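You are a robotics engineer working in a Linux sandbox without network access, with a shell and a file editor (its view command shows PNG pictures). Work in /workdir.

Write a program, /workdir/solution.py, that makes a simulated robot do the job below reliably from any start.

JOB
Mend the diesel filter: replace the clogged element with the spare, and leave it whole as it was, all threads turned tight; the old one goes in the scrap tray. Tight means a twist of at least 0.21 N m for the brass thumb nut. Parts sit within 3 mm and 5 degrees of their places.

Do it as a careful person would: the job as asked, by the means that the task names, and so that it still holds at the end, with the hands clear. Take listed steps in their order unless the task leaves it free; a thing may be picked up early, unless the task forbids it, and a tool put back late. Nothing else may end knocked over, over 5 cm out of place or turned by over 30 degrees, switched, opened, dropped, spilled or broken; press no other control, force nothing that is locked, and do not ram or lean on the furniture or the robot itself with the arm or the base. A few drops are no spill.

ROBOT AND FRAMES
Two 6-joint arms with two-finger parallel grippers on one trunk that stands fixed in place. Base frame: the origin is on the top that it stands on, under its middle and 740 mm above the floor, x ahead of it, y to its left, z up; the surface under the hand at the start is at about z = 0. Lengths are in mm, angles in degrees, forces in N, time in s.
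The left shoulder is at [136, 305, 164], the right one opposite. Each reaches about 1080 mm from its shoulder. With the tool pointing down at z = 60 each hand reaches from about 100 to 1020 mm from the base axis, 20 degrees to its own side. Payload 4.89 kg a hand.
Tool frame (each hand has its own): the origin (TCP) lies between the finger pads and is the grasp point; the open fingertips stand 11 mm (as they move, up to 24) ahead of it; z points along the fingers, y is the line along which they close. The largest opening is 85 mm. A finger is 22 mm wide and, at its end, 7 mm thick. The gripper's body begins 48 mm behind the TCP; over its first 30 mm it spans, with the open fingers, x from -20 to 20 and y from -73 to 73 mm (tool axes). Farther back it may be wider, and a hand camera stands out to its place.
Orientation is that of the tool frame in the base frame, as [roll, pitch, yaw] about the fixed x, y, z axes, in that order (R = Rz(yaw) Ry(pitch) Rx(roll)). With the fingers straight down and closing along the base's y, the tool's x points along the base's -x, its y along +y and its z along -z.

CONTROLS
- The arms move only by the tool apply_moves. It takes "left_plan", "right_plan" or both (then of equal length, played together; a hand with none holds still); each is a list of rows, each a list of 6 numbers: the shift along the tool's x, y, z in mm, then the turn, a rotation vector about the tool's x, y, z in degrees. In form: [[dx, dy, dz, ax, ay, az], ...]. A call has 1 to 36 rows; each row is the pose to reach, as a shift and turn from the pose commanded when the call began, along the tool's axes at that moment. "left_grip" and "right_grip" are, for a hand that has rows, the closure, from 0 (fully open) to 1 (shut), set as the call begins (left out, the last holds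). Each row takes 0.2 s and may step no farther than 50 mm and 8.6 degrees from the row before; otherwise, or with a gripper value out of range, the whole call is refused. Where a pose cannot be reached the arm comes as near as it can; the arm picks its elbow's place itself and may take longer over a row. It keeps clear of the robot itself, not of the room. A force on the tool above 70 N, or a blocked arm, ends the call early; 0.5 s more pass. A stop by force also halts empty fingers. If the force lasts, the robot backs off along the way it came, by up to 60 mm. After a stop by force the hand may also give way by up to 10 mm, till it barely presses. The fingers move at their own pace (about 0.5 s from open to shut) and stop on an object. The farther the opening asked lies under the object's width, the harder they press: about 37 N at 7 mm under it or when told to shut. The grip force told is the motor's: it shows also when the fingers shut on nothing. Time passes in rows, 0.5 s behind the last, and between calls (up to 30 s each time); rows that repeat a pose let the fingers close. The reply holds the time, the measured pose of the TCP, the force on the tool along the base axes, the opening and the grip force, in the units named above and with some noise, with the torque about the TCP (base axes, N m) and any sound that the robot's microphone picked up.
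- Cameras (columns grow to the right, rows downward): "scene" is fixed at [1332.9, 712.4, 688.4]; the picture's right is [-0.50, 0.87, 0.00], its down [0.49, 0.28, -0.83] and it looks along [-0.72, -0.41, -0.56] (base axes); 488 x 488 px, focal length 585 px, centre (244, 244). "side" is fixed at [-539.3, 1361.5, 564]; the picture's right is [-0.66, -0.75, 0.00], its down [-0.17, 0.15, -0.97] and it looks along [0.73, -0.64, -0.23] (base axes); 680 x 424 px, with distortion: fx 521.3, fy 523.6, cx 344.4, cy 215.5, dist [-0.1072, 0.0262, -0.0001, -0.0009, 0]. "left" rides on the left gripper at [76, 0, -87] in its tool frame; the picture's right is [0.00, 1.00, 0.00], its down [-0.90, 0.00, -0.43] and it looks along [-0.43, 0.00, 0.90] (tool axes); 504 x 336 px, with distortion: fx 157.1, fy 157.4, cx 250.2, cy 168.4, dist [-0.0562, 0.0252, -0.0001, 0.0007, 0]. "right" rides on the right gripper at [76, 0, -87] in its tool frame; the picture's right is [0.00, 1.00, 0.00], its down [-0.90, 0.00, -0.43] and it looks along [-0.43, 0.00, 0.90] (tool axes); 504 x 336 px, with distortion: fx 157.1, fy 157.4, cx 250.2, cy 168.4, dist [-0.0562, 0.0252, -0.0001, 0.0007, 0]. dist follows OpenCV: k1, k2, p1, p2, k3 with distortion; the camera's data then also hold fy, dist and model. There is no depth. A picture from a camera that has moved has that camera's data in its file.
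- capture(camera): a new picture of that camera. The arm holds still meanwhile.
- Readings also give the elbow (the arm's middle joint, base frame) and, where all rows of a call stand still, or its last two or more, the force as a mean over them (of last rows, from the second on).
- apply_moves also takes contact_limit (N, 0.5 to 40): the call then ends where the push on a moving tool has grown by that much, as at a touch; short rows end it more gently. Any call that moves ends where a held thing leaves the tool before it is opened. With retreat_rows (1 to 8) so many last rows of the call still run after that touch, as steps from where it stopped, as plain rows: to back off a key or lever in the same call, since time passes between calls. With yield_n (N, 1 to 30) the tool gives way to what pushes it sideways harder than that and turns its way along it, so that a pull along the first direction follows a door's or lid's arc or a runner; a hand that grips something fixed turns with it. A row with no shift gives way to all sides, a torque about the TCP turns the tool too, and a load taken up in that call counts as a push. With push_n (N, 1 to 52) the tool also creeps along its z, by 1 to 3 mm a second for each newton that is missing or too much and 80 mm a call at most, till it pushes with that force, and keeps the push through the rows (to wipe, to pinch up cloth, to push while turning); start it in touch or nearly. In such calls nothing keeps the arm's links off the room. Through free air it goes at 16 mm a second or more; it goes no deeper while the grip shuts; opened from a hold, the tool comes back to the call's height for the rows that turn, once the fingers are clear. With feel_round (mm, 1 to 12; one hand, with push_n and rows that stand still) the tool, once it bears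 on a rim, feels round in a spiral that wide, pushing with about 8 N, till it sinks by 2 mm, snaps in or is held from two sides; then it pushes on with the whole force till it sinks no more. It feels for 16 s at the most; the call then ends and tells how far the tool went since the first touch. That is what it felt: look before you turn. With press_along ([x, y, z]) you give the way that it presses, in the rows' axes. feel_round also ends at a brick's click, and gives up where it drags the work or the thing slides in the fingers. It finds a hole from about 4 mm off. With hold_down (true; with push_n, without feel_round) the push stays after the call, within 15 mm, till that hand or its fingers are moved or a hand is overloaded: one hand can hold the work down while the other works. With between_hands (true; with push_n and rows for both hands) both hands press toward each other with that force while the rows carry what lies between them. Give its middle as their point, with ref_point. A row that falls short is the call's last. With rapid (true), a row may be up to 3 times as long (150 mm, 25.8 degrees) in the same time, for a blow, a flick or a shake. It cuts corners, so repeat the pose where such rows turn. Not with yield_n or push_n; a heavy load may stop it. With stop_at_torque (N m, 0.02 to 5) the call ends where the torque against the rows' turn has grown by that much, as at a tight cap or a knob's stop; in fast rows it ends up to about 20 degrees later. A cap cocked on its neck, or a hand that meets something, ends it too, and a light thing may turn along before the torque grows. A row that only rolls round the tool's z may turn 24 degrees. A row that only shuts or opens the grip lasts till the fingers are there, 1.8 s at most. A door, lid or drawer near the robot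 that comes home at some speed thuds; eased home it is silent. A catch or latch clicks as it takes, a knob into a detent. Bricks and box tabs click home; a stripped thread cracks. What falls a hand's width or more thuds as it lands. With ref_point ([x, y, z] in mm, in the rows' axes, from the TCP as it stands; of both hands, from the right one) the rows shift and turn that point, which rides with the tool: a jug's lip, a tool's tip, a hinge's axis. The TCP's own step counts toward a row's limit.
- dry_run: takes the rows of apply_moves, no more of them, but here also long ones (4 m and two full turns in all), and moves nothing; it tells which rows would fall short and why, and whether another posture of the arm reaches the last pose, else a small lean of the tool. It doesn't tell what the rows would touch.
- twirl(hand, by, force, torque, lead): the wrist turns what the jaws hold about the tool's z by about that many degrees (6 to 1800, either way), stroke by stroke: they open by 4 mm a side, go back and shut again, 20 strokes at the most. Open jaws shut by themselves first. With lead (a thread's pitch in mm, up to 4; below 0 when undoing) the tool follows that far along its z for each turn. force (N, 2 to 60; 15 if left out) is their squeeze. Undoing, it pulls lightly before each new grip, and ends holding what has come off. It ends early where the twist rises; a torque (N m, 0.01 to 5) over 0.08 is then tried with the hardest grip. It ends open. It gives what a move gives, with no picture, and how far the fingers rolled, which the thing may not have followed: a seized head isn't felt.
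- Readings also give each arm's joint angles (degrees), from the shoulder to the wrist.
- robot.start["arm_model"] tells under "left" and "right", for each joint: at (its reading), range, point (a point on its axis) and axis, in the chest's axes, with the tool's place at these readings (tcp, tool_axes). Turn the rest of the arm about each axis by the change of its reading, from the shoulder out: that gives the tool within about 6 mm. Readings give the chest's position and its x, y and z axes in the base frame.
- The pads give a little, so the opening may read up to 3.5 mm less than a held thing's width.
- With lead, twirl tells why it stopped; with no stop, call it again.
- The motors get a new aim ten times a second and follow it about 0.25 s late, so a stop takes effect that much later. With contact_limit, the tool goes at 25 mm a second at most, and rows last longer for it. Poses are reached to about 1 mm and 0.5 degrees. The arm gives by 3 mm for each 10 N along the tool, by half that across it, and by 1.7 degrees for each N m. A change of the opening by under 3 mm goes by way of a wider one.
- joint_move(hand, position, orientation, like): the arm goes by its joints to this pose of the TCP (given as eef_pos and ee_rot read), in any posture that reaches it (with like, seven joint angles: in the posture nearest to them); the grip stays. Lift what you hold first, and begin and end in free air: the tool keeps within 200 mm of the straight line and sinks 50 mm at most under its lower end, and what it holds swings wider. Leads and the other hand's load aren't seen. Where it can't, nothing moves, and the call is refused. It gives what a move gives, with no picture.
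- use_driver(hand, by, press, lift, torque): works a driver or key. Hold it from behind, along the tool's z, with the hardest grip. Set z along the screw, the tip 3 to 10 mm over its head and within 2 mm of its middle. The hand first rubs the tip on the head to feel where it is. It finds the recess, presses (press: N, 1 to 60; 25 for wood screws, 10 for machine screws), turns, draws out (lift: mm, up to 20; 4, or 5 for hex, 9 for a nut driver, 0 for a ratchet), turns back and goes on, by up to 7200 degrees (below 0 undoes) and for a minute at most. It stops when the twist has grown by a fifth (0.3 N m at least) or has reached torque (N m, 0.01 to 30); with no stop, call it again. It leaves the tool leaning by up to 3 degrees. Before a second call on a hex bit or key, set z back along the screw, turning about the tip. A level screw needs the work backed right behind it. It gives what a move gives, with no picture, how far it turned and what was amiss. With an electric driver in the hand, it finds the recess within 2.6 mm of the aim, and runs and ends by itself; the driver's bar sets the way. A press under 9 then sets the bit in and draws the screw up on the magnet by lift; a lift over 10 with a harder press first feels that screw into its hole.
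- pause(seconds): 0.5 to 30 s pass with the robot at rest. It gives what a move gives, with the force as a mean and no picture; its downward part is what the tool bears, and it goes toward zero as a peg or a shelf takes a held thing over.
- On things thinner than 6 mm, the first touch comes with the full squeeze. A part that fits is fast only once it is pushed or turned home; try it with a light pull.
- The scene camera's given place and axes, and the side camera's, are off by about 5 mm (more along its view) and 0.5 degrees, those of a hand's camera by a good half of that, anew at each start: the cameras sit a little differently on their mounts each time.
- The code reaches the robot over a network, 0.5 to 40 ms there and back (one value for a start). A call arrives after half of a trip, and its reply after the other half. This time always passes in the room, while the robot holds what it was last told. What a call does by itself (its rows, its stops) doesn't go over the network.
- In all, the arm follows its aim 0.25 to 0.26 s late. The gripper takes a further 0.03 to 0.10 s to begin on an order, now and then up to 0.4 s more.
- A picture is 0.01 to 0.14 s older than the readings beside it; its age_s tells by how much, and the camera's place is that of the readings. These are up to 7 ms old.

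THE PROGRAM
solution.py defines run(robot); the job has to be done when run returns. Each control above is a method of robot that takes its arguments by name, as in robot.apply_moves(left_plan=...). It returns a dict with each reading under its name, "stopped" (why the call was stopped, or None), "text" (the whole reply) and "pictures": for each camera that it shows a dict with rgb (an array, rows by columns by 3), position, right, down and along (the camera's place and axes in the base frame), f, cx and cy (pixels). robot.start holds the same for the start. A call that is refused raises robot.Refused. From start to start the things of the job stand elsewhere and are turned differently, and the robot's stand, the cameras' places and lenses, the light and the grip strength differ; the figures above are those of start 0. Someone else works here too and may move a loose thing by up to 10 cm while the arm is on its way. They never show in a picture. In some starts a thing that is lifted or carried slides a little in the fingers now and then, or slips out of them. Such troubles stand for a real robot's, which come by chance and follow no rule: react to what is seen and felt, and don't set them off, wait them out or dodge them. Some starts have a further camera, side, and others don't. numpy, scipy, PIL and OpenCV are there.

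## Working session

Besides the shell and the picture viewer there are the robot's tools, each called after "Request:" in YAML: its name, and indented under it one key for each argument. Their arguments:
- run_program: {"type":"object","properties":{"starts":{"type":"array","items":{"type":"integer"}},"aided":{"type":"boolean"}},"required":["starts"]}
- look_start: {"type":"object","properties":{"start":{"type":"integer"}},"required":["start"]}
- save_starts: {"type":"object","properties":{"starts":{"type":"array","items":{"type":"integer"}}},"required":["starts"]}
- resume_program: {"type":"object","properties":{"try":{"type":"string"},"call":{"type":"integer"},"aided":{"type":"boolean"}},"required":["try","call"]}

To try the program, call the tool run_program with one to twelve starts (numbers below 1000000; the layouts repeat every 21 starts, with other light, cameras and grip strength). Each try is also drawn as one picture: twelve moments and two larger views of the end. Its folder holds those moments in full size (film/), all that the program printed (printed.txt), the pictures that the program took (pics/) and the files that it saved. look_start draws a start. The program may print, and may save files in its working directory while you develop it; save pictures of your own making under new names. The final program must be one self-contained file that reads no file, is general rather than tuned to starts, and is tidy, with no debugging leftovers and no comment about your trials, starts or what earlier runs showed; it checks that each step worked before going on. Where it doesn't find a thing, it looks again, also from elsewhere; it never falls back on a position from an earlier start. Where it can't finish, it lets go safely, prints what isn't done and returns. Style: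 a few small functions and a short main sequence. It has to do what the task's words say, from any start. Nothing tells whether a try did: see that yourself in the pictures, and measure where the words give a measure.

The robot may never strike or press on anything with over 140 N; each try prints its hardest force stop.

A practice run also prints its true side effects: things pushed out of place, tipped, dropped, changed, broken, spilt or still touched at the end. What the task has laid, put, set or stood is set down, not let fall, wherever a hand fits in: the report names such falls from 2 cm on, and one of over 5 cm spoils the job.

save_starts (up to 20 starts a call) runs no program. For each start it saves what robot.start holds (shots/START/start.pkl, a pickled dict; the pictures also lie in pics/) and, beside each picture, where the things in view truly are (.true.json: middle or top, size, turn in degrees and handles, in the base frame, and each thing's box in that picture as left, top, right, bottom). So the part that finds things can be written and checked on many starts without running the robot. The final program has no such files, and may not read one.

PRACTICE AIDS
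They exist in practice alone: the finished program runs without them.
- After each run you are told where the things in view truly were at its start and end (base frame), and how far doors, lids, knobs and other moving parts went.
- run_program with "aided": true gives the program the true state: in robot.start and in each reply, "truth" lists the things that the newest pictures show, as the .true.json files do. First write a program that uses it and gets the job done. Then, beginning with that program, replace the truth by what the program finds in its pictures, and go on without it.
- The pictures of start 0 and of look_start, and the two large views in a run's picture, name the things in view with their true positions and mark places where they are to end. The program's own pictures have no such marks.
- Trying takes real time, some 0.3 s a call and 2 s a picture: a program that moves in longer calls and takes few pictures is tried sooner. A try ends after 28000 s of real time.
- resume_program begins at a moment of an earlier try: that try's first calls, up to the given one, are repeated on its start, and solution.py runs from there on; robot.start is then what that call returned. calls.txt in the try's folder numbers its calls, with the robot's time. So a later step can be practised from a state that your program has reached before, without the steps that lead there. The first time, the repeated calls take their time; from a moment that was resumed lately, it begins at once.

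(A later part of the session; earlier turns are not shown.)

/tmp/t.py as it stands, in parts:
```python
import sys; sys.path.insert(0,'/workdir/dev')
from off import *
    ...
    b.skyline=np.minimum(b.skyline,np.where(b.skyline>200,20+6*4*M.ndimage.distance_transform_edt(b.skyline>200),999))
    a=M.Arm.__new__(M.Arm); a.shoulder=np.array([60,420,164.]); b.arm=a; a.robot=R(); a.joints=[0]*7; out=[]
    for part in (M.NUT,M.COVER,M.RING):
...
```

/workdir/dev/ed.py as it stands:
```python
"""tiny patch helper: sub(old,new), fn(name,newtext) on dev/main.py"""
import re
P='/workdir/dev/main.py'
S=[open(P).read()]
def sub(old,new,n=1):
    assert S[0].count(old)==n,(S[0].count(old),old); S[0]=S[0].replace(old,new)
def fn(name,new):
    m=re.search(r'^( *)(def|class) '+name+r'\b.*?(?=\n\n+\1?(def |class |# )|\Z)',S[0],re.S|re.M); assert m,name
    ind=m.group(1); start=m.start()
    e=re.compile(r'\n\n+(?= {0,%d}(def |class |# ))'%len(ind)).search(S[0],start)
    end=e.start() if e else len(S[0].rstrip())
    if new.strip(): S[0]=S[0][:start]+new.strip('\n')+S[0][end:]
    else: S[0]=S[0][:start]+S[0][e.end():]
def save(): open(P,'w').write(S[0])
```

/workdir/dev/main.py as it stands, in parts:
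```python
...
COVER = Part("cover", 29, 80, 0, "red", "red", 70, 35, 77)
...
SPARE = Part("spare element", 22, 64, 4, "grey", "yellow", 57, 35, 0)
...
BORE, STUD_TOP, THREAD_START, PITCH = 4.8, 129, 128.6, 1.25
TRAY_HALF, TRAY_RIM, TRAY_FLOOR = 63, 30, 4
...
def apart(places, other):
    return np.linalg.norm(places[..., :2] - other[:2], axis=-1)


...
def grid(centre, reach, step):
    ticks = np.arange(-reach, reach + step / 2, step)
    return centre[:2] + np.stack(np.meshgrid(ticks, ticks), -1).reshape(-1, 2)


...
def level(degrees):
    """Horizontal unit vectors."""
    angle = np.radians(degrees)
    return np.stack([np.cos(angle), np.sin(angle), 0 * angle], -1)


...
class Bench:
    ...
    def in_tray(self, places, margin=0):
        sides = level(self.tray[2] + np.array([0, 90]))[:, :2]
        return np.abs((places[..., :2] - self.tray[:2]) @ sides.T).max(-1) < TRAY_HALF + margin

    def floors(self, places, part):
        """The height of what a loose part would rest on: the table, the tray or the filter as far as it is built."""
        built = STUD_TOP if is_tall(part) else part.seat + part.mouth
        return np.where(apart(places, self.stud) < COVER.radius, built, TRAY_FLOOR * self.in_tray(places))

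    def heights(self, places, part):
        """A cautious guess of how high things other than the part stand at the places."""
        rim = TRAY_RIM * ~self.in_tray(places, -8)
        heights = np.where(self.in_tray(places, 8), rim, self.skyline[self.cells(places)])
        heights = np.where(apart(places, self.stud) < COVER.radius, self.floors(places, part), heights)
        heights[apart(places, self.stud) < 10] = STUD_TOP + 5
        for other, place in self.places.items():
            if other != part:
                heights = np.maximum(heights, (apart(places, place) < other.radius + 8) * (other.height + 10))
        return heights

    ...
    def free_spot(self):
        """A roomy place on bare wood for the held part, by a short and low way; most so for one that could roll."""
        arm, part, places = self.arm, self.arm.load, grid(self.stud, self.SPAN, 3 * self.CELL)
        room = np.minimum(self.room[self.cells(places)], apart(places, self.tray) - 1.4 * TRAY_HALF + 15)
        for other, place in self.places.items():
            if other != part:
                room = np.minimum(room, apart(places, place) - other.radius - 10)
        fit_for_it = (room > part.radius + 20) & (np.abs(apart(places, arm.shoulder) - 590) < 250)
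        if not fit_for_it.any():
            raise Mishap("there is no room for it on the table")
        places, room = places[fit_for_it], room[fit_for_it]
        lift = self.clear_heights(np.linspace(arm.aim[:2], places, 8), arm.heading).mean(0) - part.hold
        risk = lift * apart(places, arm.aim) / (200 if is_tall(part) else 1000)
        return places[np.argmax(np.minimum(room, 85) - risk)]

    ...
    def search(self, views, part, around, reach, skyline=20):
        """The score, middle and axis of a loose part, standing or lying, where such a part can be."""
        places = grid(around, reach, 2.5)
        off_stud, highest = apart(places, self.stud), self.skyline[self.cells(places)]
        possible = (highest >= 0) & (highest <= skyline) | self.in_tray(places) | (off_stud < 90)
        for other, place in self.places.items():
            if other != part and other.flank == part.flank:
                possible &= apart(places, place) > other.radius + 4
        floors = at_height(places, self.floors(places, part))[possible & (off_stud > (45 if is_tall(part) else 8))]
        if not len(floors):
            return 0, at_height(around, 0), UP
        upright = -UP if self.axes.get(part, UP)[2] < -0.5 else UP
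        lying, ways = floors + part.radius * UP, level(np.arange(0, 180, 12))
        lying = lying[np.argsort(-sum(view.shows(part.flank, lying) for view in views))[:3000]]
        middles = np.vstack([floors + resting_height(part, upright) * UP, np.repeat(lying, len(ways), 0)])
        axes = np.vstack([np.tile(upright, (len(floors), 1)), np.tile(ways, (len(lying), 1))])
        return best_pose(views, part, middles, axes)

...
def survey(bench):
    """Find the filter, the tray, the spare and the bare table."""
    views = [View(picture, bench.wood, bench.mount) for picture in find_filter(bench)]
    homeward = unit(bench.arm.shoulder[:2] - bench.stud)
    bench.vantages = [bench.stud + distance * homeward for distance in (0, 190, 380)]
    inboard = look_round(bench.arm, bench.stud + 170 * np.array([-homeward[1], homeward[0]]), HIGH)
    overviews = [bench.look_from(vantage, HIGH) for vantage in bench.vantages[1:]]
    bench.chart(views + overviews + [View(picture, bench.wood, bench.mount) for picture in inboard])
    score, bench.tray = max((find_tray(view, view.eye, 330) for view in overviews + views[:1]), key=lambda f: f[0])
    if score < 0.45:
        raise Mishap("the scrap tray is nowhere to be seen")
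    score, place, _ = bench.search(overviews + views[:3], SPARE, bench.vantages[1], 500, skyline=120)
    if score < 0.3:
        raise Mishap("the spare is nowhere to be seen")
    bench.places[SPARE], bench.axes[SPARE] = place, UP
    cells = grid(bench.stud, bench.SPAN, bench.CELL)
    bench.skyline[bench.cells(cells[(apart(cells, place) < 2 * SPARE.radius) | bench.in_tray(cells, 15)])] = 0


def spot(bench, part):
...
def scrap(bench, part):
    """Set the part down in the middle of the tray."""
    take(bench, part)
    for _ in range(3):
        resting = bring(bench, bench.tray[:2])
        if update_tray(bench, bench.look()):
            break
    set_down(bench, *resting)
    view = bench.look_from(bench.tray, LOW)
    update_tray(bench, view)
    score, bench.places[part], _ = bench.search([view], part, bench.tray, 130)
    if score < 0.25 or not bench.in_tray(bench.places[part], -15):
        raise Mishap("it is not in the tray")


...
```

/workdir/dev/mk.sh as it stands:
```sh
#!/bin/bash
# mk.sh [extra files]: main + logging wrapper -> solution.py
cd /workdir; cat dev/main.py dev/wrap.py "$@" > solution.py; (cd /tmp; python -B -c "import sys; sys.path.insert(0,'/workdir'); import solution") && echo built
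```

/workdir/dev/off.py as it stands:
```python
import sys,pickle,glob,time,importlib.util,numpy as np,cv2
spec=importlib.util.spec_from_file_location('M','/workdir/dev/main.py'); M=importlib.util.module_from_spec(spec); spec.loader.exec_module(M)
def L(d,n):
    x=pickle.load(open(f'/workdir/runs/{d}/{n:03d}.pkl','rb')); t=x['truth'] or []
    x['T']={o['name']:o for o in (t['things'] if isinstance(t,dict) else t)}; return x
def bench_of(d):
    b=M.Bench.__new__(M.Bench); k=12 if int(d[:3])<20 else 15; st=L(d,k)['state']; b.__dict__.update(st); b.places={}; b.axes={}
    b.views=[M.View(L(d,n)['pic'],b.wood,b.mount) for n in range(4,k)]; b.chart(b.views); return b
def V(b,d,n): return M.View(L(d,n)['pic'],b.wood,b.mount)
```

```bash
cd /workdir; cat > /tmp/p.py <<'EOF'
import sys; sys.path.insert(0,'/workdir/dev')
from ed import *
fn('in_tray','''
    def off_tray(self, places):
        """How far the places are outside the tray's rim."""
        sides = level(self.tray[2] + np.array([0, 90]))[:, :2]
        return np.abs((places[..., :2] - self.tray[:2]) @ sides.T).max(-1) - TRAY_HALF
''')
sub('TRAY_FLOOR * self.in_tray(places))','TRAY_FLOOR * (self.off_tray(places) < 0))')
sub('''        rim = TRAY_RIM * ~self.in_tray(places, -8)
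        heights = np.where(self.in_tray(places, 8), rim, self.skyline[self.cells(places)])
        heights = np.where(apart(places, self.stud) < COVER.radius, self.floors(places, part), heights)
        heights[apart(places, self.stud) < 10] = STUD_TOP + 5
''','''        off_tray, off_stud = self.off_tray(places), apart(places, self.stud)
        heights = np.select([off_stud < 10, off_stud < COVER.radius, off_tray < -8, off_tray < 8],
                            [STUD_TOP + 5, self.floors(places, part), TRAY_FLOOR, TRAY_RIM],
                            self.skyline[self.cells(places)])
''')
sub('apart(places, self.tray) - 1.4 * TRAY_HALF + 15)','self.off_tray(places))')
sub('| self.in_tray(places) | (off_stud < 90)','| (self.off_tray(places) < 0) | (off_stud < 90)')
sub('''    cells = grid(bench.stud, bench.SPAN, bench.CELL)
    bench.skyline[bench.cells(cells[(apart(cells, place) < 2 * SPARE.radius) | bench.in_tray(cells, 15)])] = 0
''','''    cells = grid(bench.stud, bench.SPAN, bench.CELL)
    bench.cap(cells[(apart(cells, place) < 2 * SPARE.radius) | (bench.off_tray(cells) < 15)], 0)
    bench.cap(cells[apart(cells, bench.stud) < 70], SPARE.seat)
''')
sub('''    def off_tray(self''','''    def cap(self, places, height):
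        """Lower the skyline where what was seen is known to move or to come off."""
        cells = self.cells(places)
        self.skyline[cells] = np.minimum(self.skyline[cells], height)

    def off_tray(self''')
sub('not bench.in_tray(bench.places[part], -15)','bench.off_tray(bench.places[part]) > -15')
save()
EOF
python /tmp/p.py; grep -n in_tray dev/main.py; sed -i 's/    a=M.Arm.__new__/    cells=M.grid(b.stud,b.SPAN,b.CELL); b.cap(cells[M.apart(cells,b.stud)<70],35)\n    a=M.Arm.__new__/' /tmp/t.py; python /tmp/t.py | grep -v '^[23][^136]' | cut -c1-330; dev/mk.sh dev/e6.py
```

```text
    thumb nut [[809, 325, 156], [784, 331, 140], [764, 336, 121], [752, 339, 89], [739, 342, 58], [715, 348, 40], [687, 354, 26], [668, 359, 47], [637, 366, 52], [604, 374, 52], [586, 378, 29], [556, 385, 22], [523, 393, 22], [490, 400, 22]] 0.1
    cover [[831, 334, 156], [833, 366, 156], [835, 396, 149], [836, 406, 119], [836, 416, 88], [837, 426, 58], [838, 436, 28]] 0.05
    pressure ring [[809, 319, 156], [786, 317, 140], [765, 316, 117], [753, 315, 85], [741, 314, 61], [729, 313, 92], [714, 312, 121], [686, 309, 111], [668, 308, 83], [647, 306, 56], [615, 304, 52], [587, 302, 43], [567, 300, 22], [533, 298, 22], [500, 295, 22], [466, 292, 22]] 0.07
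21 [490 400] 0 [838 436] 0 [466 292] 0
23 [478 280] 0 [718 292] 0 [454 388] 0
26 [466 293] 0 [838 437] 0 [478 413] 0
31 [454 340] 0 [730 424] 0 [886 436] 0
    thumb nut [[809, 325, 156], [783, 331, 143], [770, 334, 112], [759, 336, 80], [741, 340, 54], [729, 343, 27], [711, 346, 52], [678, 354, 52], [645, 361, 52], [628, 365, 26], [600, 371, 34], [578, 376, 52], [545, 383, 52], [515, 390, 48], [499, 393, 22], [466, 400, 22]] 0.09
    cover [[828, 334, 156], [824, 366, 156], [820, 395, 148], [818, 406, 118], [817, 416, 88], [815, 426, 57], [814, 436, 26]] 0.04
    pressure ring [[808, 320, 156], [781, 320, 146], [768, 320, 115], [757, 320, 83], [739, 319, 55], [726, 319, 24], [711, 319, 50], [678, 319, 52], [645, 319, 52], [611, 318, 52], [578, 318, 52], [544, 318, 52], [510, 317, 52], [489, 317, 32], [461, 317, 22], [428, 317, 22], [394, 316, 22]] 0.06
33 [466 400] 0 [814 436] 0 [394 316] -15
36 [490 400] 0 [538 292] 0 [418 316] 0
40 [466 304] 0 [826 412] -30 [514 412] 0
41 [454 352] 0 [826 436] 0 [394 268] 0
built
```

Request:
run_program:
  starts: [45,46,47,48,49,50,51,52,53,57]
  aided: true

```text
start 45: the program ran to its end; ended at 919 s after 855 calls; force stops 0; side effects: none; picture: runs/020_start45/film.png
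truly, at the start (base frame, mm): spare middle [947.0, 318.0, 32.0], turned 99.0 degrees; filter cover middle [830.0, 320.0, 76.0], turned -180.0 degrees; brass thumb nut middle [830.0, 320.0, 124.0], turned -180.0 degrees; scrap tray top [626.0, 345.0, 4.0], turned -5.0 degrees; model boat leaflet middle [469.0, -20.0, 133.0], turned -90.0 degrees; blue cabin middle [290.0, 390.0, 17.0], turned -90.0 degrees; cabin roof middle [322.0, -20.0, 21.0], turned -90.0 degrees; red cabin middle [290.0, 280.0, 21.0], turned -90.0 degrees; scrap tray middle [626.0, 345.0, 15.0], turned 175.0 degrees
truly, at the end (base frame, mm): spare middle [943.0, 327.0, 22.0], turned 99.0 degrees; pressure ring middle [406.0, 268.0, 16.0], turned -60.0 degrees; filter cover middle [812.0, 435.0, 41.0], turned -179.0 degrees; brass thumb nut middle [467.0, 352.0, 8.0], turned 96.0 degrees; clogged element middle [622.0, 352.0, 36.0], turned 180.0 degrees; scrap tray top [625.0, 345.0, 4.0], turned -5.0 degrees; diesel filter leaflet middle [844.0, 132.0, 133.0], turned -180.0 degrees; model boat leaflet middle [469.0, -20.0, 133.0], turned -90.0 degrees; scrap tray middle [625.0, 345.0, 15.0], turned 175.0 degrees; cabin roof middle [322.0, -20.0, 21.0], turned -90.0 degrees; nutcracker lever middle [1270.0, 209.0, 298.0], turned to -0.0 degrees (shut 0.0, open 76.0); nutcracker middle [1270.0, 260.0, 196.0], turned 180.0 degrees
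truly, parts that move: nutcracker lever turns from 0 (shut) to 76 (open) degrees: -0 at the start, -0 to -0 on the way, -0 at the end; kitchen scale tare button slides from 0 (shut) to 2 (open) mm: -0 at the start, -0 to -0 on the way, -0 at the end
put_aside pressure ring: it slipped out of the fingers
put_aside pressure ring: it is not where it seems to be
put_aside pressure ring: the fingers have met something on the way down
fit spare element: it slipped out of the fingers
fit spare element: the fingers have met something on the way down
fit spare element: the fingers have met something on the way down
fit spare element: the fingers have met something on the way down
fit spare element: the fingers have met something on the way down
fit spare element: the fingers have met something on the way down
fit spare element: the fingers have met something on the way down
fit spare element: the fingers have met something on the way down
fit spare element: the fingers have met something on the way down
fit spare element: the fingers have met something on the way down
Not done: fit spare element
Not done: fit pressure ring
Not done: fit cover
Not done: screw down thumb nut

start 46: the program ran to its end; ended at 466 s after 383 calls; force stops 0; side effects: none; picture: runs/020_start46/film.png
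truly, at the start (base frame, mm): spare middle [947.0, 404.0, 32.0], turned 32.0 degrees; filter cover middle [830.0, 320.0, 76.0], turned -180.0 degrees; brass thumb nut middle [830.0, 320.0, 124.0], turned -180.0 degrees; scrap tray top [661.0, 384.0, 4.0], turned -34.0 degrees; model boat leaflet middle [469.0, -20.0, 133.0], turned -90.0 degrees; cabin roof middle [322.0, -20.0, 21.0], turned -90.0 degrees; roof rest middle [322.0, -20.0, 6.0], turned -90.0 degrees; model hull middle [205.0, -20.0, 26.0], turned -90.0 degrees; blue cabin middle [290.0, 390.0, 17.0], turned -90.0 degrees; scrap tray middle [661.0, 384.0, 15.0], turned 146.0 degrees; red cabin middle [290.0, 280.0, 21.0], turned -90.0 degrees
truly, at the end (base frame, mm): spare middle [947.0, 404.0, 32.0], turned 32.0 degrees; filter cover middle [830.0, 320.0, 76.0], turned 180.0 degrees; brass thumb nut middle [328.0, 357.0, 16.0], turned 165.0 degrees; scrap tray top [661.0, 384.0, 4.0], turned -34.0 degrees; blue cabin middle [290.0, 391.0, 17.0], turned -90.0 degrees; model boat leaflet middle [469.0, -20.0, 133.0], turned -90.0 degrees; red cabin middle [290.0, 280.0, 21.0], turned -90.0 degrees; cabin roof middle [322.0, -20.0, 21.0], turned -90.0 degrees; roof rest middle [322.0, -20.0, 6.0], turned -90.0 degrees; model hull middle [205.0, -20.0, 26.0], turned -90.0 degrees
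put_aside thumb nut: it slipped out of the fingers
put_aside thumb nut: the fingers have met something on the way down
put_aside thumb nut: the fingers have met something on the way down
put_aside thumb nut: the fingers have met something on the way down
put_aside thumb nut: the fingers have met something on the way down
put_aside thumb nut: the fingers have met something on the way down
put_aside thumb nut: the fingers have met something on the way down
put_aside thumb nut: the fingers have met something on the way down
put_aside thumb nut: the fingers have met something on the way down
put_aside thumb nut: the fingers have met something on the way down
Not done: put aside thumb nut
Not done: put aside cover
Not done: put aside pressure ring
Not done: scrap clogged element
Not done: fit spare element
Not done: fit pressure ring
Not done: fit cover
Not done: screw down thumb nut

start 47: the program ran to its end; ended at 487 s after 440 calls; force stops 0; side effects: none; picture: runs/020_start47/film.png
truly, at the start (base frame, mm): spare middle [992.0, 305.0, 32.0], turned 166.0 degrees; filter cover middle [830.0, 320.0, 76.0], turned -180.0 degrees; brass thumb nut middle [830.0, 320.0, 124.0], turned -180.0 degrees; scrap tray top [633.0, 409.0, 4.0], turned -6.0 degrees; model boat leaflet middle [469.0, -20.0, 133.0], turned -90.0 degrees; blue cabin middle [290.0, 390.0, 17.0], turned -90.0 degrees; fuse box leaflet middle [820.0, -81.0, 133.0], turned 0.0 degrees; scrap tray middle [633.0, 409.0, 15.0], turned 174.0 degrees; large orange fuse middle [624.0, -265.0, 23.0], turned -90.0 degrees; red cabin middle [290.0, 280.0, 21.0], turned -90.0 degrees; cabin roof middle [322.0, -20.0, 21.0], turned -90.0 degrees; roof rest middle [322.0, -20.0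, 6.0], turned -90.0 degrees; diesel filter leaflet middle [830.0, 143.0, 133.0], turned -180.0 degrees; large blue fuse middle [624.0, -305.0, 23.0], turned -90.0 degrees; black relay middle [570.0, -320.0, 26.0], turned 0.0 degrees
truly, at the end (base frame, mm): spare middle [992.0, 305.0, 32.0], turned 166.0 degrees; pressure ring middle [914.0, 472.0, 16.0], turned 41.0 degrees; filter cover middle [874.0, 426.0, 41.0], turned 150.0 degrees; brass thumb nut middle [464.0, 281.0, 8.0], turned -55.0 degrees; clogged element middle [830.0, 319.0, 67.0], turned -179.0 degrees; scrap tray top [633.0, 409.0, 4.0], turned -6.0 degrees; model boat leaflet middle [469.0, -20.0, 133.0], turned -90.0 degrees; blue cabin middle [290.0, 390.0, 17.0], turned -90.0 degrees; red cabin middle [290.0, 280.0, 21.0], turned -90.0 degrees; scrap tray middle [633.0, 409.0, 15.0], turned 174.0 degrees; fuse box leaflet middle [820.0, -81.0, 133.0], turned 0.0 degrees; large orange fuse middle [624.0, -265.0, 23.0], turned -90.0 degrees; cabin roof middle [322.0, -20.0, 21.0], turned -90.0 degrees; roof rest middle [322.0, -20.0, 6.0], turned -90.0 degrees; diesel filter leaflet middle [830.0, 143.0, 133.0], turned -180.0 degrees; large blue fuse middle [624.0, -305.0, 23.0], turned -90.0 degrees
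put_aside thumb nut: it slipped out of the fingers
put_aside cover: it slipped out of the fingers
put_aside pressure ring: it slipped out of the fingers
put_aside pressure ring: it is nowhere to be seen
put_aside pressure ring: it is nowhere to be seen
put_aside pressure ring: it is nowhere to be seen
put_aside pressure ring: it is nowhere to be seen
put_aside pressure ring: it is nowhere to be seen
put_aside pressure ring: it is nowhere to be seen
put_aside pressure ring: it is nowhere to be seen
put_aside pressure ring: it is nowhere to be seen
put_aside pressure ring: it is nowhere to be seen
Not done: put aside pressure ring
Not done: scrap clogged element
Not done: fit spare element
Not done: fit pressure ring
Not done: fit cover
Not done: screw down thumb nut

start 48: the program ran to its end; ended at 446 s after 398 calls; force stops 1, the hardest at 70 N; side effects: diesel nut on the floor; picture: runs/020_start48/film.png
truly, at the start (base frame, mm): spare middle [883.0, 428.0, 32.0], turned -113.0 degrees; filter cover middle [830.0, 320.0, 76.0], turned -180.0 degrees; brass thumb nut middle [830.0, 320.0, 124.0], turned -180.0 degrees; scrap tray top [653.0, 380.0, 4.0], turned -12.0 degrees; model boat leaflet middle [469.0, -20.0, 133.0], turned -90.0 degrees; fuse box leaflet middle [820.0, -81.0, 133.0], turned 0.0 degrees; diesel filter leaflet middle [841.0, 140.0, 133.0], turned 178.0 degrees; cabin roof middle [322.0, -20.0, 21.0], turned -90.0 degrees; blue cabin middle [290.0, 390.0, 17.0], turned -90.0 degrees; roof rest middle [322.0, -20.0, 6.0], turned -90.0 degrees; large orange fuse middle [624.0, -265.0, 23.0], turned -90.0 degrees; red cabin middle [290.0, 280.0, 21.0], turned -90.0 degrees
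truly, at the end (base frame, mm): spare middle [883.0, 428.0, 32.0], turned -113.0 degrees; filter cover middle [830.0, 321.0, 76.0], turned 140.0 degrees; brass thumb nut middle [-170.0, -428.0, -724.0], turned -143.0 degrees; scrap tray top [648.0, 382.0, 4.0], turned -10.0 degrees; model boat leaflet middle [469.0, -20.0, 133.0], turned -90.0 degrees; diesel filter leaflet middle [841.0, 140.0, 133.0], turned 178.0 degrees; scrap tray middle [648.0, 382.0, 15.0], turned 170.0 degrees; fuse box leaflet middle [820.0, -81.0, 133.0], turned 0.0 degrees; cabin roof middle [322.0, -20.0, 21.0], turned -90.0 degrees; roof rest middle [322.0, -20.0, 6.0], turned -90.0 degrees; large orange fuse middle [624.0, -265.0, 23.0], turned -90.0 degrees
put_aside thumb nut: it slipped out of the fingers
put_aside thumb nut: stopped in row 3 (left hand): the force on the tool passed its limit at 70 N (the readings are from after the stop); the commanded pose is now the measured one
put_aside thumb nut: the arm fell short
put_aside thumb nut: the arm fell short
put_aside thumb nut: it is nowhere to be seen
put_aside thumb nut: the arm fell short
put_aside thumb nut: the arm fell short
put_aside thumb nut: the arm fell short
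put_aside thumb nut: the arm fell short
put_aside thumb nut: the arm fell short
withdraw: the arm fell short
Not done: put aside thumb nut
Not done: put aside cover
Not done: put aside pressure ring
Not done: scrap clogged element
Not done: fit spare element
Not done: fit pressure ring
Not done: fit cover
Not done: screw down thumb nut

start 49: the program ran to its end; ended at 633 s after 543 calls; force stops 0; side effects: none; picture: runs/020_start49/film.png
truly, at the start (base frame, mm): spare middle [951.0, 391.0, 32.0], turned -131.0 degrees; filter cover middle [830.0, 320.0, 76.0], turned -180.0 degrees; brass thumb nut middle [830.0, 320.0, 124.0], turned -180.0 degrees; scrap tray top [634.0, 333.0, 4.0], turned 2.0 degrees; model boat leaflet middle [469.0, -20.0, 133.0], turned -90.0 degrees; scrap tray middle [634.0, 333.0, 15.0], turned -178.0 degrees; cabin roof middle [322.0, -20.0, 21.0], turned -90.0 degrees; roof rest middle [322.0, -20.0, 6.0], turned -90.0 degrees; blue cabin middle [290.0, 390.0, 17.0], turned -90.0 degrees
truly, at the end (base frame, mm): spare middle [829.0, 320.0, 67.0], turned -135.0 degrees; filter cover middle [831.0, 320.0, 76.0], turned 179.0 degrees; brass thumb nut middle [830.0, 320.0, 131.0], turned -166.0 degrees; clogged element middle [629.0, 334.0, 36.0], turned 180.0 degrees; scrap tray top [634.0, 333.0, 4.0], turned 2.0 degrees; diesel filter leaflet middle [840.0, 129.0, 133.0], turned -180.0 degrees; model boat leaflet middle [469.0, -20.0, 133.0], turned -90.0 degrees; scrap tray middle [634.0, 333.0, 15.0], turned -178.0 degrees; cabin roof middle [322.0, -20.0, 21.0], turned -90.0 degrees; roof rest middle [322.0, -20.0, 6.0], turned -90.0 degrees
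truly, parts that move: nutcracker lever turns from 0 (shut) to 76 (open) degrees: -0 at the start, -0 to -0 on the way, -0 at the end
put_aside pressure ring: it slipped out of the fingers
fit pressure ring: it slipped out of the fingers
screw_down thumb nut: it slipped out of the fingers
screw_down thumb nut: it slipped out of the fingers

start 50: the program ran to its end; ended at 491 s after 415 calls; force stops 0; side effects: none; picture: runs/020_start50/film.png
truly, at the start (base frame, mm): spare middle [1022.0, 339.0, 32.0], turned -104.0 degrees; filter cover middle [830.0, 320.0, 76.0], turned -180.0 degrees; brass thumb nut middle [830.0, 320.0, 124.0], turned -180.0 degrees; scrap tray top [624.0, 331.0, 4.0], turned -8.0 degrees; model boat leaflet middle [469.0, -20.0, 133.0], turned -90.0 degrees; scrap tray middle [624.0, 331.0, 15.0], turned 172.0 degrees; cabin roof middle [322.0, -20.0, 21.0], turned -90.0 degrees; blue cabin middle [290.0, 390.0, 17.0], turned -90.0 degrees; roof rest middle [322.0, -20.0, 6.0], turned -90.0 degrees
truly, at the end (base frame, mm): spare middle [829.0, 321.0, 67.0], turned -84.0 degrees; filter cover middle [830.0, 320.0, 76.0], turned 180.0 degrees; brass thumb nut middle [830.0, 320.0, 131.0], turned 98.0 degrees; clogged element middle [628.0, 331.0, 36.0], turned 180.0 degrees; scrap tray top [624.0, 331.0, 4.0], turned -8.0 degrees; diesel filter leaflet middle [847.0, 134.0, 133.0], turned -179.0 degrees; model boat leaflet middle [469.0, -20.0, 133.0], turned -90.0 degrees; scrap tray middle [624.0, 331.0, 15.0], turned 172.0 degrees; cabin roof middle [322.0, -20.0, 21.0], turned -90.0 degrees
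truly, parts that move: nutcracker lever turns from 0 (shut) to 76 (open) degrees: -0 at the start, -0 to -0 on the way, -0 at the end; candle drawer slides from 0 (shut) to 335 (open) mm: 0 at the start, 0 to 0 on the way, 0 at the end; kitchen scale tare button slides from 0 (shut) to 2 (open) mm: -0 at the start, -0 to -0 on the way, -0 at the end
fit spare element: it slipped out of the fingers
fit spare element: it slipped out of the fingers

start 51: the program ran to its end; ended at 605 s after 502 calls; force stops 0; side effects: none; picture: runs/020_start51/film.png
truly, at the start (base frame, mm): spare middle [954.0, 388.0, 32.0], turned 12.0 degrees; filter cover middle [830.0, 320.0, 76.0], turned -180.0 degrees; brass thumb nut middle [830.0, 320.0, 124.0], turned -180.0 degrees; scrap tray top [653.0, 360.0, 4.0], turned 10.0 degrees; model boat leaflet middle [469.0, -20.0, 133.0], turned -90.0 degrees; blue cabin middle [290.0, 390.0, 17.0], turned -90.0 degrees; red cabin middle [290.0, 280.0, 21.0], turned -90.0 degrees; scrap tray middle [653.0, 360.0, 15.0], turned -170.0 degrees; cabin roof middle [322.0, -20.0, 21.0], turned -90.0 degrees; roof rest middle [322.0, -20.0, 6.0], turned -90.0 degrees
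truly, at the end (base frame, mm): spare middle [829.0, 320.0, 67.0], turned 13.0 degrees; filter cover middle [829.0, 320.0, 76.0], turned 180.0 degrees; brass thumb nut middle [830.0, 320.0, 131.0], turned 69.0 degrees; clogged element middle [653.0, 361.0, 36.0], turned -180.0 degrees; scrap tray top [653.0, 360.0, 4.0], turned 10.0 degrees; diesel filter leaflet middle [856.0, 144.0, 133.0], turned -179.0 degrees; model boat leaflet middle [469.0, -20.0, 133.0], turned -90.0 degrees; scrap tray middle [653.0, 360.0, 15.0], turned -170.0 degrees; cabin roof middle [322.0, -20.0, 21.0], turned -90.0 degrees; roof rest middle [322.0, -20.0, 6.0], turned -90.0 degrees
truly, parts that move: nutcracker lever turns from 0 (shut) to 76 (open) degrees: -0 at the start, -0 to -0 on the way, -0 at the end
put_aside pressure ring: it slipped out of the fingers
put_aside pressure ring: the fingers have met something on the way down
put_aside pressure ring: it is not where it seems to be
put_aside pressure ring: something is in the hand's way
screw_down thumb nut: it slipped out of the fingers
screw_down thumb nut: it slipped out of the fingers

start 52: the program ran to its end; ended at 540 s after 453 calls; force stops 0; side effects: none; picture: runs/020_start52/film.png
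truly, at the start (base frame, mm): spare middle [1024.0, 336.0, 32.0], turned -31.0 degrees; filter cover middle [830.0, 320.0, 76.0], turned -180.0 degrees; brass thumb nut middle [830.0, 320.0, 124.0], turned -180.0 degrees; scrap tray top [615.0, 350.0, 4.0], turned 17.0 degrees; model boat leaflet middle [469.0, -20.0, 133.0], turned -90.0 degrees; blue cabin middle [290.0, 390.0, 17.0], turned -90.0 degrees; fuse box leaflet middle [820.0, -81.0, 133.0], turned 0.0 degrees; scrap tray middle [615.0, 350.0, 15.0], turned -163.0 degrees; diesel filter leaflet middle [814.0, 139.0, 133.0], turned 178.0 degrees; cabin roof middle [322.0, -20.0, 21.0], turned -90.0 degrees; large orange fuse middle [624.0, -265.0, 23.0], turned -90.0 degrees; roof rest middle [322.0, -20.0, 6.0], turned -90.0 degrees; red cabin middle [290.0, 280.0, 21.0], turned -90.0 degrees; large blue fuse middle [624.0, -305.0, 23.0], turned -90.0 degrees
truly, at the end (base frame, mm): spare middle [830.0, 320.0, 67.0], turned -31.0 degrees; filter cover middle [830.0, 320.0, 76.0], turned 180.0 degrees; brass thumb nut middle [830.0, 320.0, 131.0], turned 125.0 degrees; clogged element middle [612.0, 357.0, 36.0], turned 174.0 degrees; scrap tray top [614.0, 350.0, 4.0], turned 17.0 degrees; model boat leaflet middle [469.0, -20.0, 133.0], turned -90.0 degrees; diesel filter leaflet middle [814.0, 139.0, 133.0], turned 178.0 degrees; fuse box leaflet middle [820.0, -81.0, 133.0], turned 0.0 degrees; scrap tray middle [614.0, 350.0, 15.0], turned -163.0 degrees; cabin roof middle [322.0, -20.0, 21.0], turned -90.0 degrees; large orange fuse middle [624.0, -265.0, 23.0], turned -90.0 degrees; roof rest middle [322.0, -20.0, 6.0], turned -90.0 degrees; large blue fuse middle [624.0, -305.0, 23.0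], turned -90.0 degrees
truly, parts that move: nutcracker lever turns from 0 (shut) to 76 (open) degrees: -0 at the start, -0 to -0 on the way, -0 at the end; kitchen scale tare button slides from 0 (shut) to 2 (open) mm: -0 at the start, -0 to -0 on the way, -0 at the end
put_aside thumb nut: it slipped out of the fingers
put_aside thumb nut: it slipped out of the fingers
scrap clogged element: it slipped out of the fingers

start 53: the program ran to its end; ended at 712 s after 638 calls; force stops 0; side effects: diesel cover on the floor; picture: runs/020_start53/film.png
truly, at the start (base frame, mm): spare middle [969.0, 344.0, 32.0], turned -80.0 degrees; filter cover middle [830.0, 320.0, 76.0], turned -180.0 degrees; brass thumb nut middle [830.0, 320.0, 124.0], turned -180.0 degrees; scrap tray top [642.0, 354.0, 4.0], turned -10.0 degrees; model boat leaflet middle [469.0, -20.0, 133.0], turned -90.0 degrees; fuse box leaflet middle [820.0, -81.0, 133.0], turned 0.0 degrees; diesel filter leaflet middle [814.0, 134.0, 133.0], turned 179.0 degrees; scrap tray middle [642.0, 354.0, 15.0], turned 170.0 degrees; cabin roof middle [322.0, -20.0, 21.0], turned -90.0 degrees; blue cabin middle [290.0, 390.0, 17.0], turned -90.0 degrees; roof rest middle [322.0, -20.0, 6.0], turned -90.0 degrees; large orange fuse middle [624.0, -265.0, 23.0], turned -90.0 degrees; red cabin middle [290.0, 280.0, 21.0], turned -90.0 degrees; large blue fuse middle [624.0, -305.0, 23.0], turned -90.0 degrees; black relay middle [570.0, -320.0, 26.0], turned 0.0 degrees
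truly, at the end (base frame, mm): spare middle [830.0, 320.0, 67.0], turned -65.0 degrees; pressure ring middle [830.0, 320.0, 105.0], turned -63.0 degrees; filter cover middle [813.0, 1394.0, -710.0], turned 65.0 degrees; brass thumb nut middle [478.0, 389.0, 8.0], turned 96.0 degrees; clogged element middle [639.0, 355.0, 36.0], turned 180.0 degrees; scrap tray top [642.0, 354.0, 4.0], turned -10.0 degrees; model boat leaflet middle [469.0, -20.0, 133.0], turned -90.0 degrees; red cabin middle [290.0, 280.0, 21.0], turned -90.0 degrees; blue cabin middle [290.0, 390.0, 17.0], turned -90.0 degrees; fuse box leaflet middle [820.0, -81.0, 133.0], turned 0.0 degrees; diesel filter leaflet middle [814.0, 134.0, 133.0], turned 179.0 degrees; cabin roof middle [322.0, -20.0, 21.0], turned -90.0 degrees; roof rest middle [322.0, -20.0, 6.0], turned -90.0 degrees; large orange fuse middle [624.0, -265.0, 23.0], turned -90.0 degrees; model hull middle [205.0, -20.0, 26.0], turned -90.0 degrees; large blue fuse middle [624.0, -305.0, 23.0], turned -90.0 degrees
truly, parts that move: nutcracker lever turns from 0 (shut) to 76 (open) degrees: -0 at the start, -0 to -0 on the way, -0 at the end
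put_aside pressure ring: it slipped out of the fingers
put_aside pressure ring: it slipped out of the fingers
fit cover: it slipped out of the fingers
fit cover: it slipped out of the fingers
fit cover: it is nowhere to be seen
fit cover: it is nowhere to be seen
fit cover: it is nowhere to be seen
fit cover: it is nowhere to be seen
fit cover: it is nowhere to be seen
fit cover: it is nowhere to be seen
fit cover: it is nowhere to be seen
fit cover: it is nowhere to be seen
Not done: fit cover
Not done: screw down thumb nut

start 57: the program ran to its end; ended at 1810 s after 1718 calls; force stops 1, the hardest at 70 N; side effects: none; picture: runs/020_start57/film.png
truly, at the start (base frame, mm): spare middle [859.0, 431.0, 32.0], turned -94.0 degrees; filter cover middle [830.0, 320.0, 76.0], turned -180.0 degrees; brass thumb nut middle [830.0, 320.0, 124.0], turned -180.0 degrees; scrap tray top [686.0, 367.0, 4.0], turned 8.0 degrees; model boat leaflet middle [469.0, -20.0, 133.0], turned -90.0 degrees; cabin roof middle [322.0, -20.0, 21.0], turned -90.0 degrees; model hull middle [205.0, -20.0, 26.0], turned -90.0 degrees; blue cabin middle [290.0, 390.0, 17.0], turned -90.0 degrees; scrap tray middle [686.0, 367.0, 15.0], turned -172.0 degrees
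truly, at the end (base frame, mm): spare middle [831.0, 320.0, 67.0], turned -94.0 degrees; filter cover middle [830.0, 320.0, 76.0], turned 137.0 degrees; brass thumb nut middle [737.0, 349.0, 20.0], turned -96.0 degrees; clogged element middle [686.0, 366.0, 36.0], turned -174.0 degrees; scrap tray top [690.0, 366.0, 4.0], turned 6.0 degrees; model boat leaflet middle [469.0, -20.0, 133.0], turned -90.0 degrees; scrap tray middle [690.0, 366.0, 15.0], turned -174.0 degrees; diesel filter leaflet middle [810.0, 134.0, 133.0], turned -178.0 degrees; cabin roof middle [322.0, -20.0, 21.0], turned -90.0 degrees; model hull middle [205.0, -20.0, 26.0], turned -90.0 degrees
put_aside cover: it slipped out of the fingers
put_aside cover: it slipped out of the fingers
scrap clogged element: it slipped out of the fingers
fit pressure ring: it slipped out of the fingers
screw_down thumb nut: it slipped out of the fingers
screw_down thumb nut: the fingers have met something on the way down
screw_down thumb nut: it slipped out of the fingers
screw_down thumb nut: it is not where it seems to be
screw_down thumb nut: it is not where it seems to be
screw_down thumb nut: stopped in row 3 (left hand): the force on the tool passed its limit at 70 N (the readings are from after the stop); the commanded pose is now the measured one
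screw_down thumb nut: it is not where it seems to be
screw_down thumb nut: it is nowhere to be seen
screw_down thumb nut: it is nowhere to be seen
screw_down thumb nut: it is not where it seems to be
Not done: screw down thumb nut
```

```bash
cd /workdir; ls; ls dev; ls runs | tail -30; wc -l dev/main.py
```

```text
dev
pics
runs
shots
solution.py
start0
charts.pkl
crop.py
data.py
draw.py
drops.py
e1.py
e2.py
e3.py
e4.py
e5.py
e6.py
ed.py
f1.py
lg.sh
lib.py
main.py
main_v1.py
main_v3.py
main_v3b.py
mk.sh
mont.py
moved.py
off.py
vis.py
wrap.py
018_start25
018_start26
018_start27
018_start28
018_start29
018_start30
018_start31
018_start32
019_start33
019_start34
019_start35
019_start36
019_start37
019_start38
019_start39
019_start40
019_start41
019_start42
019_start43
019_start44
020_start45
020_start46
020_start47
020_start48
020_start49
020_start50
020_start51
020_start52
020_start53
020_start57
1059 dev/main.py
```

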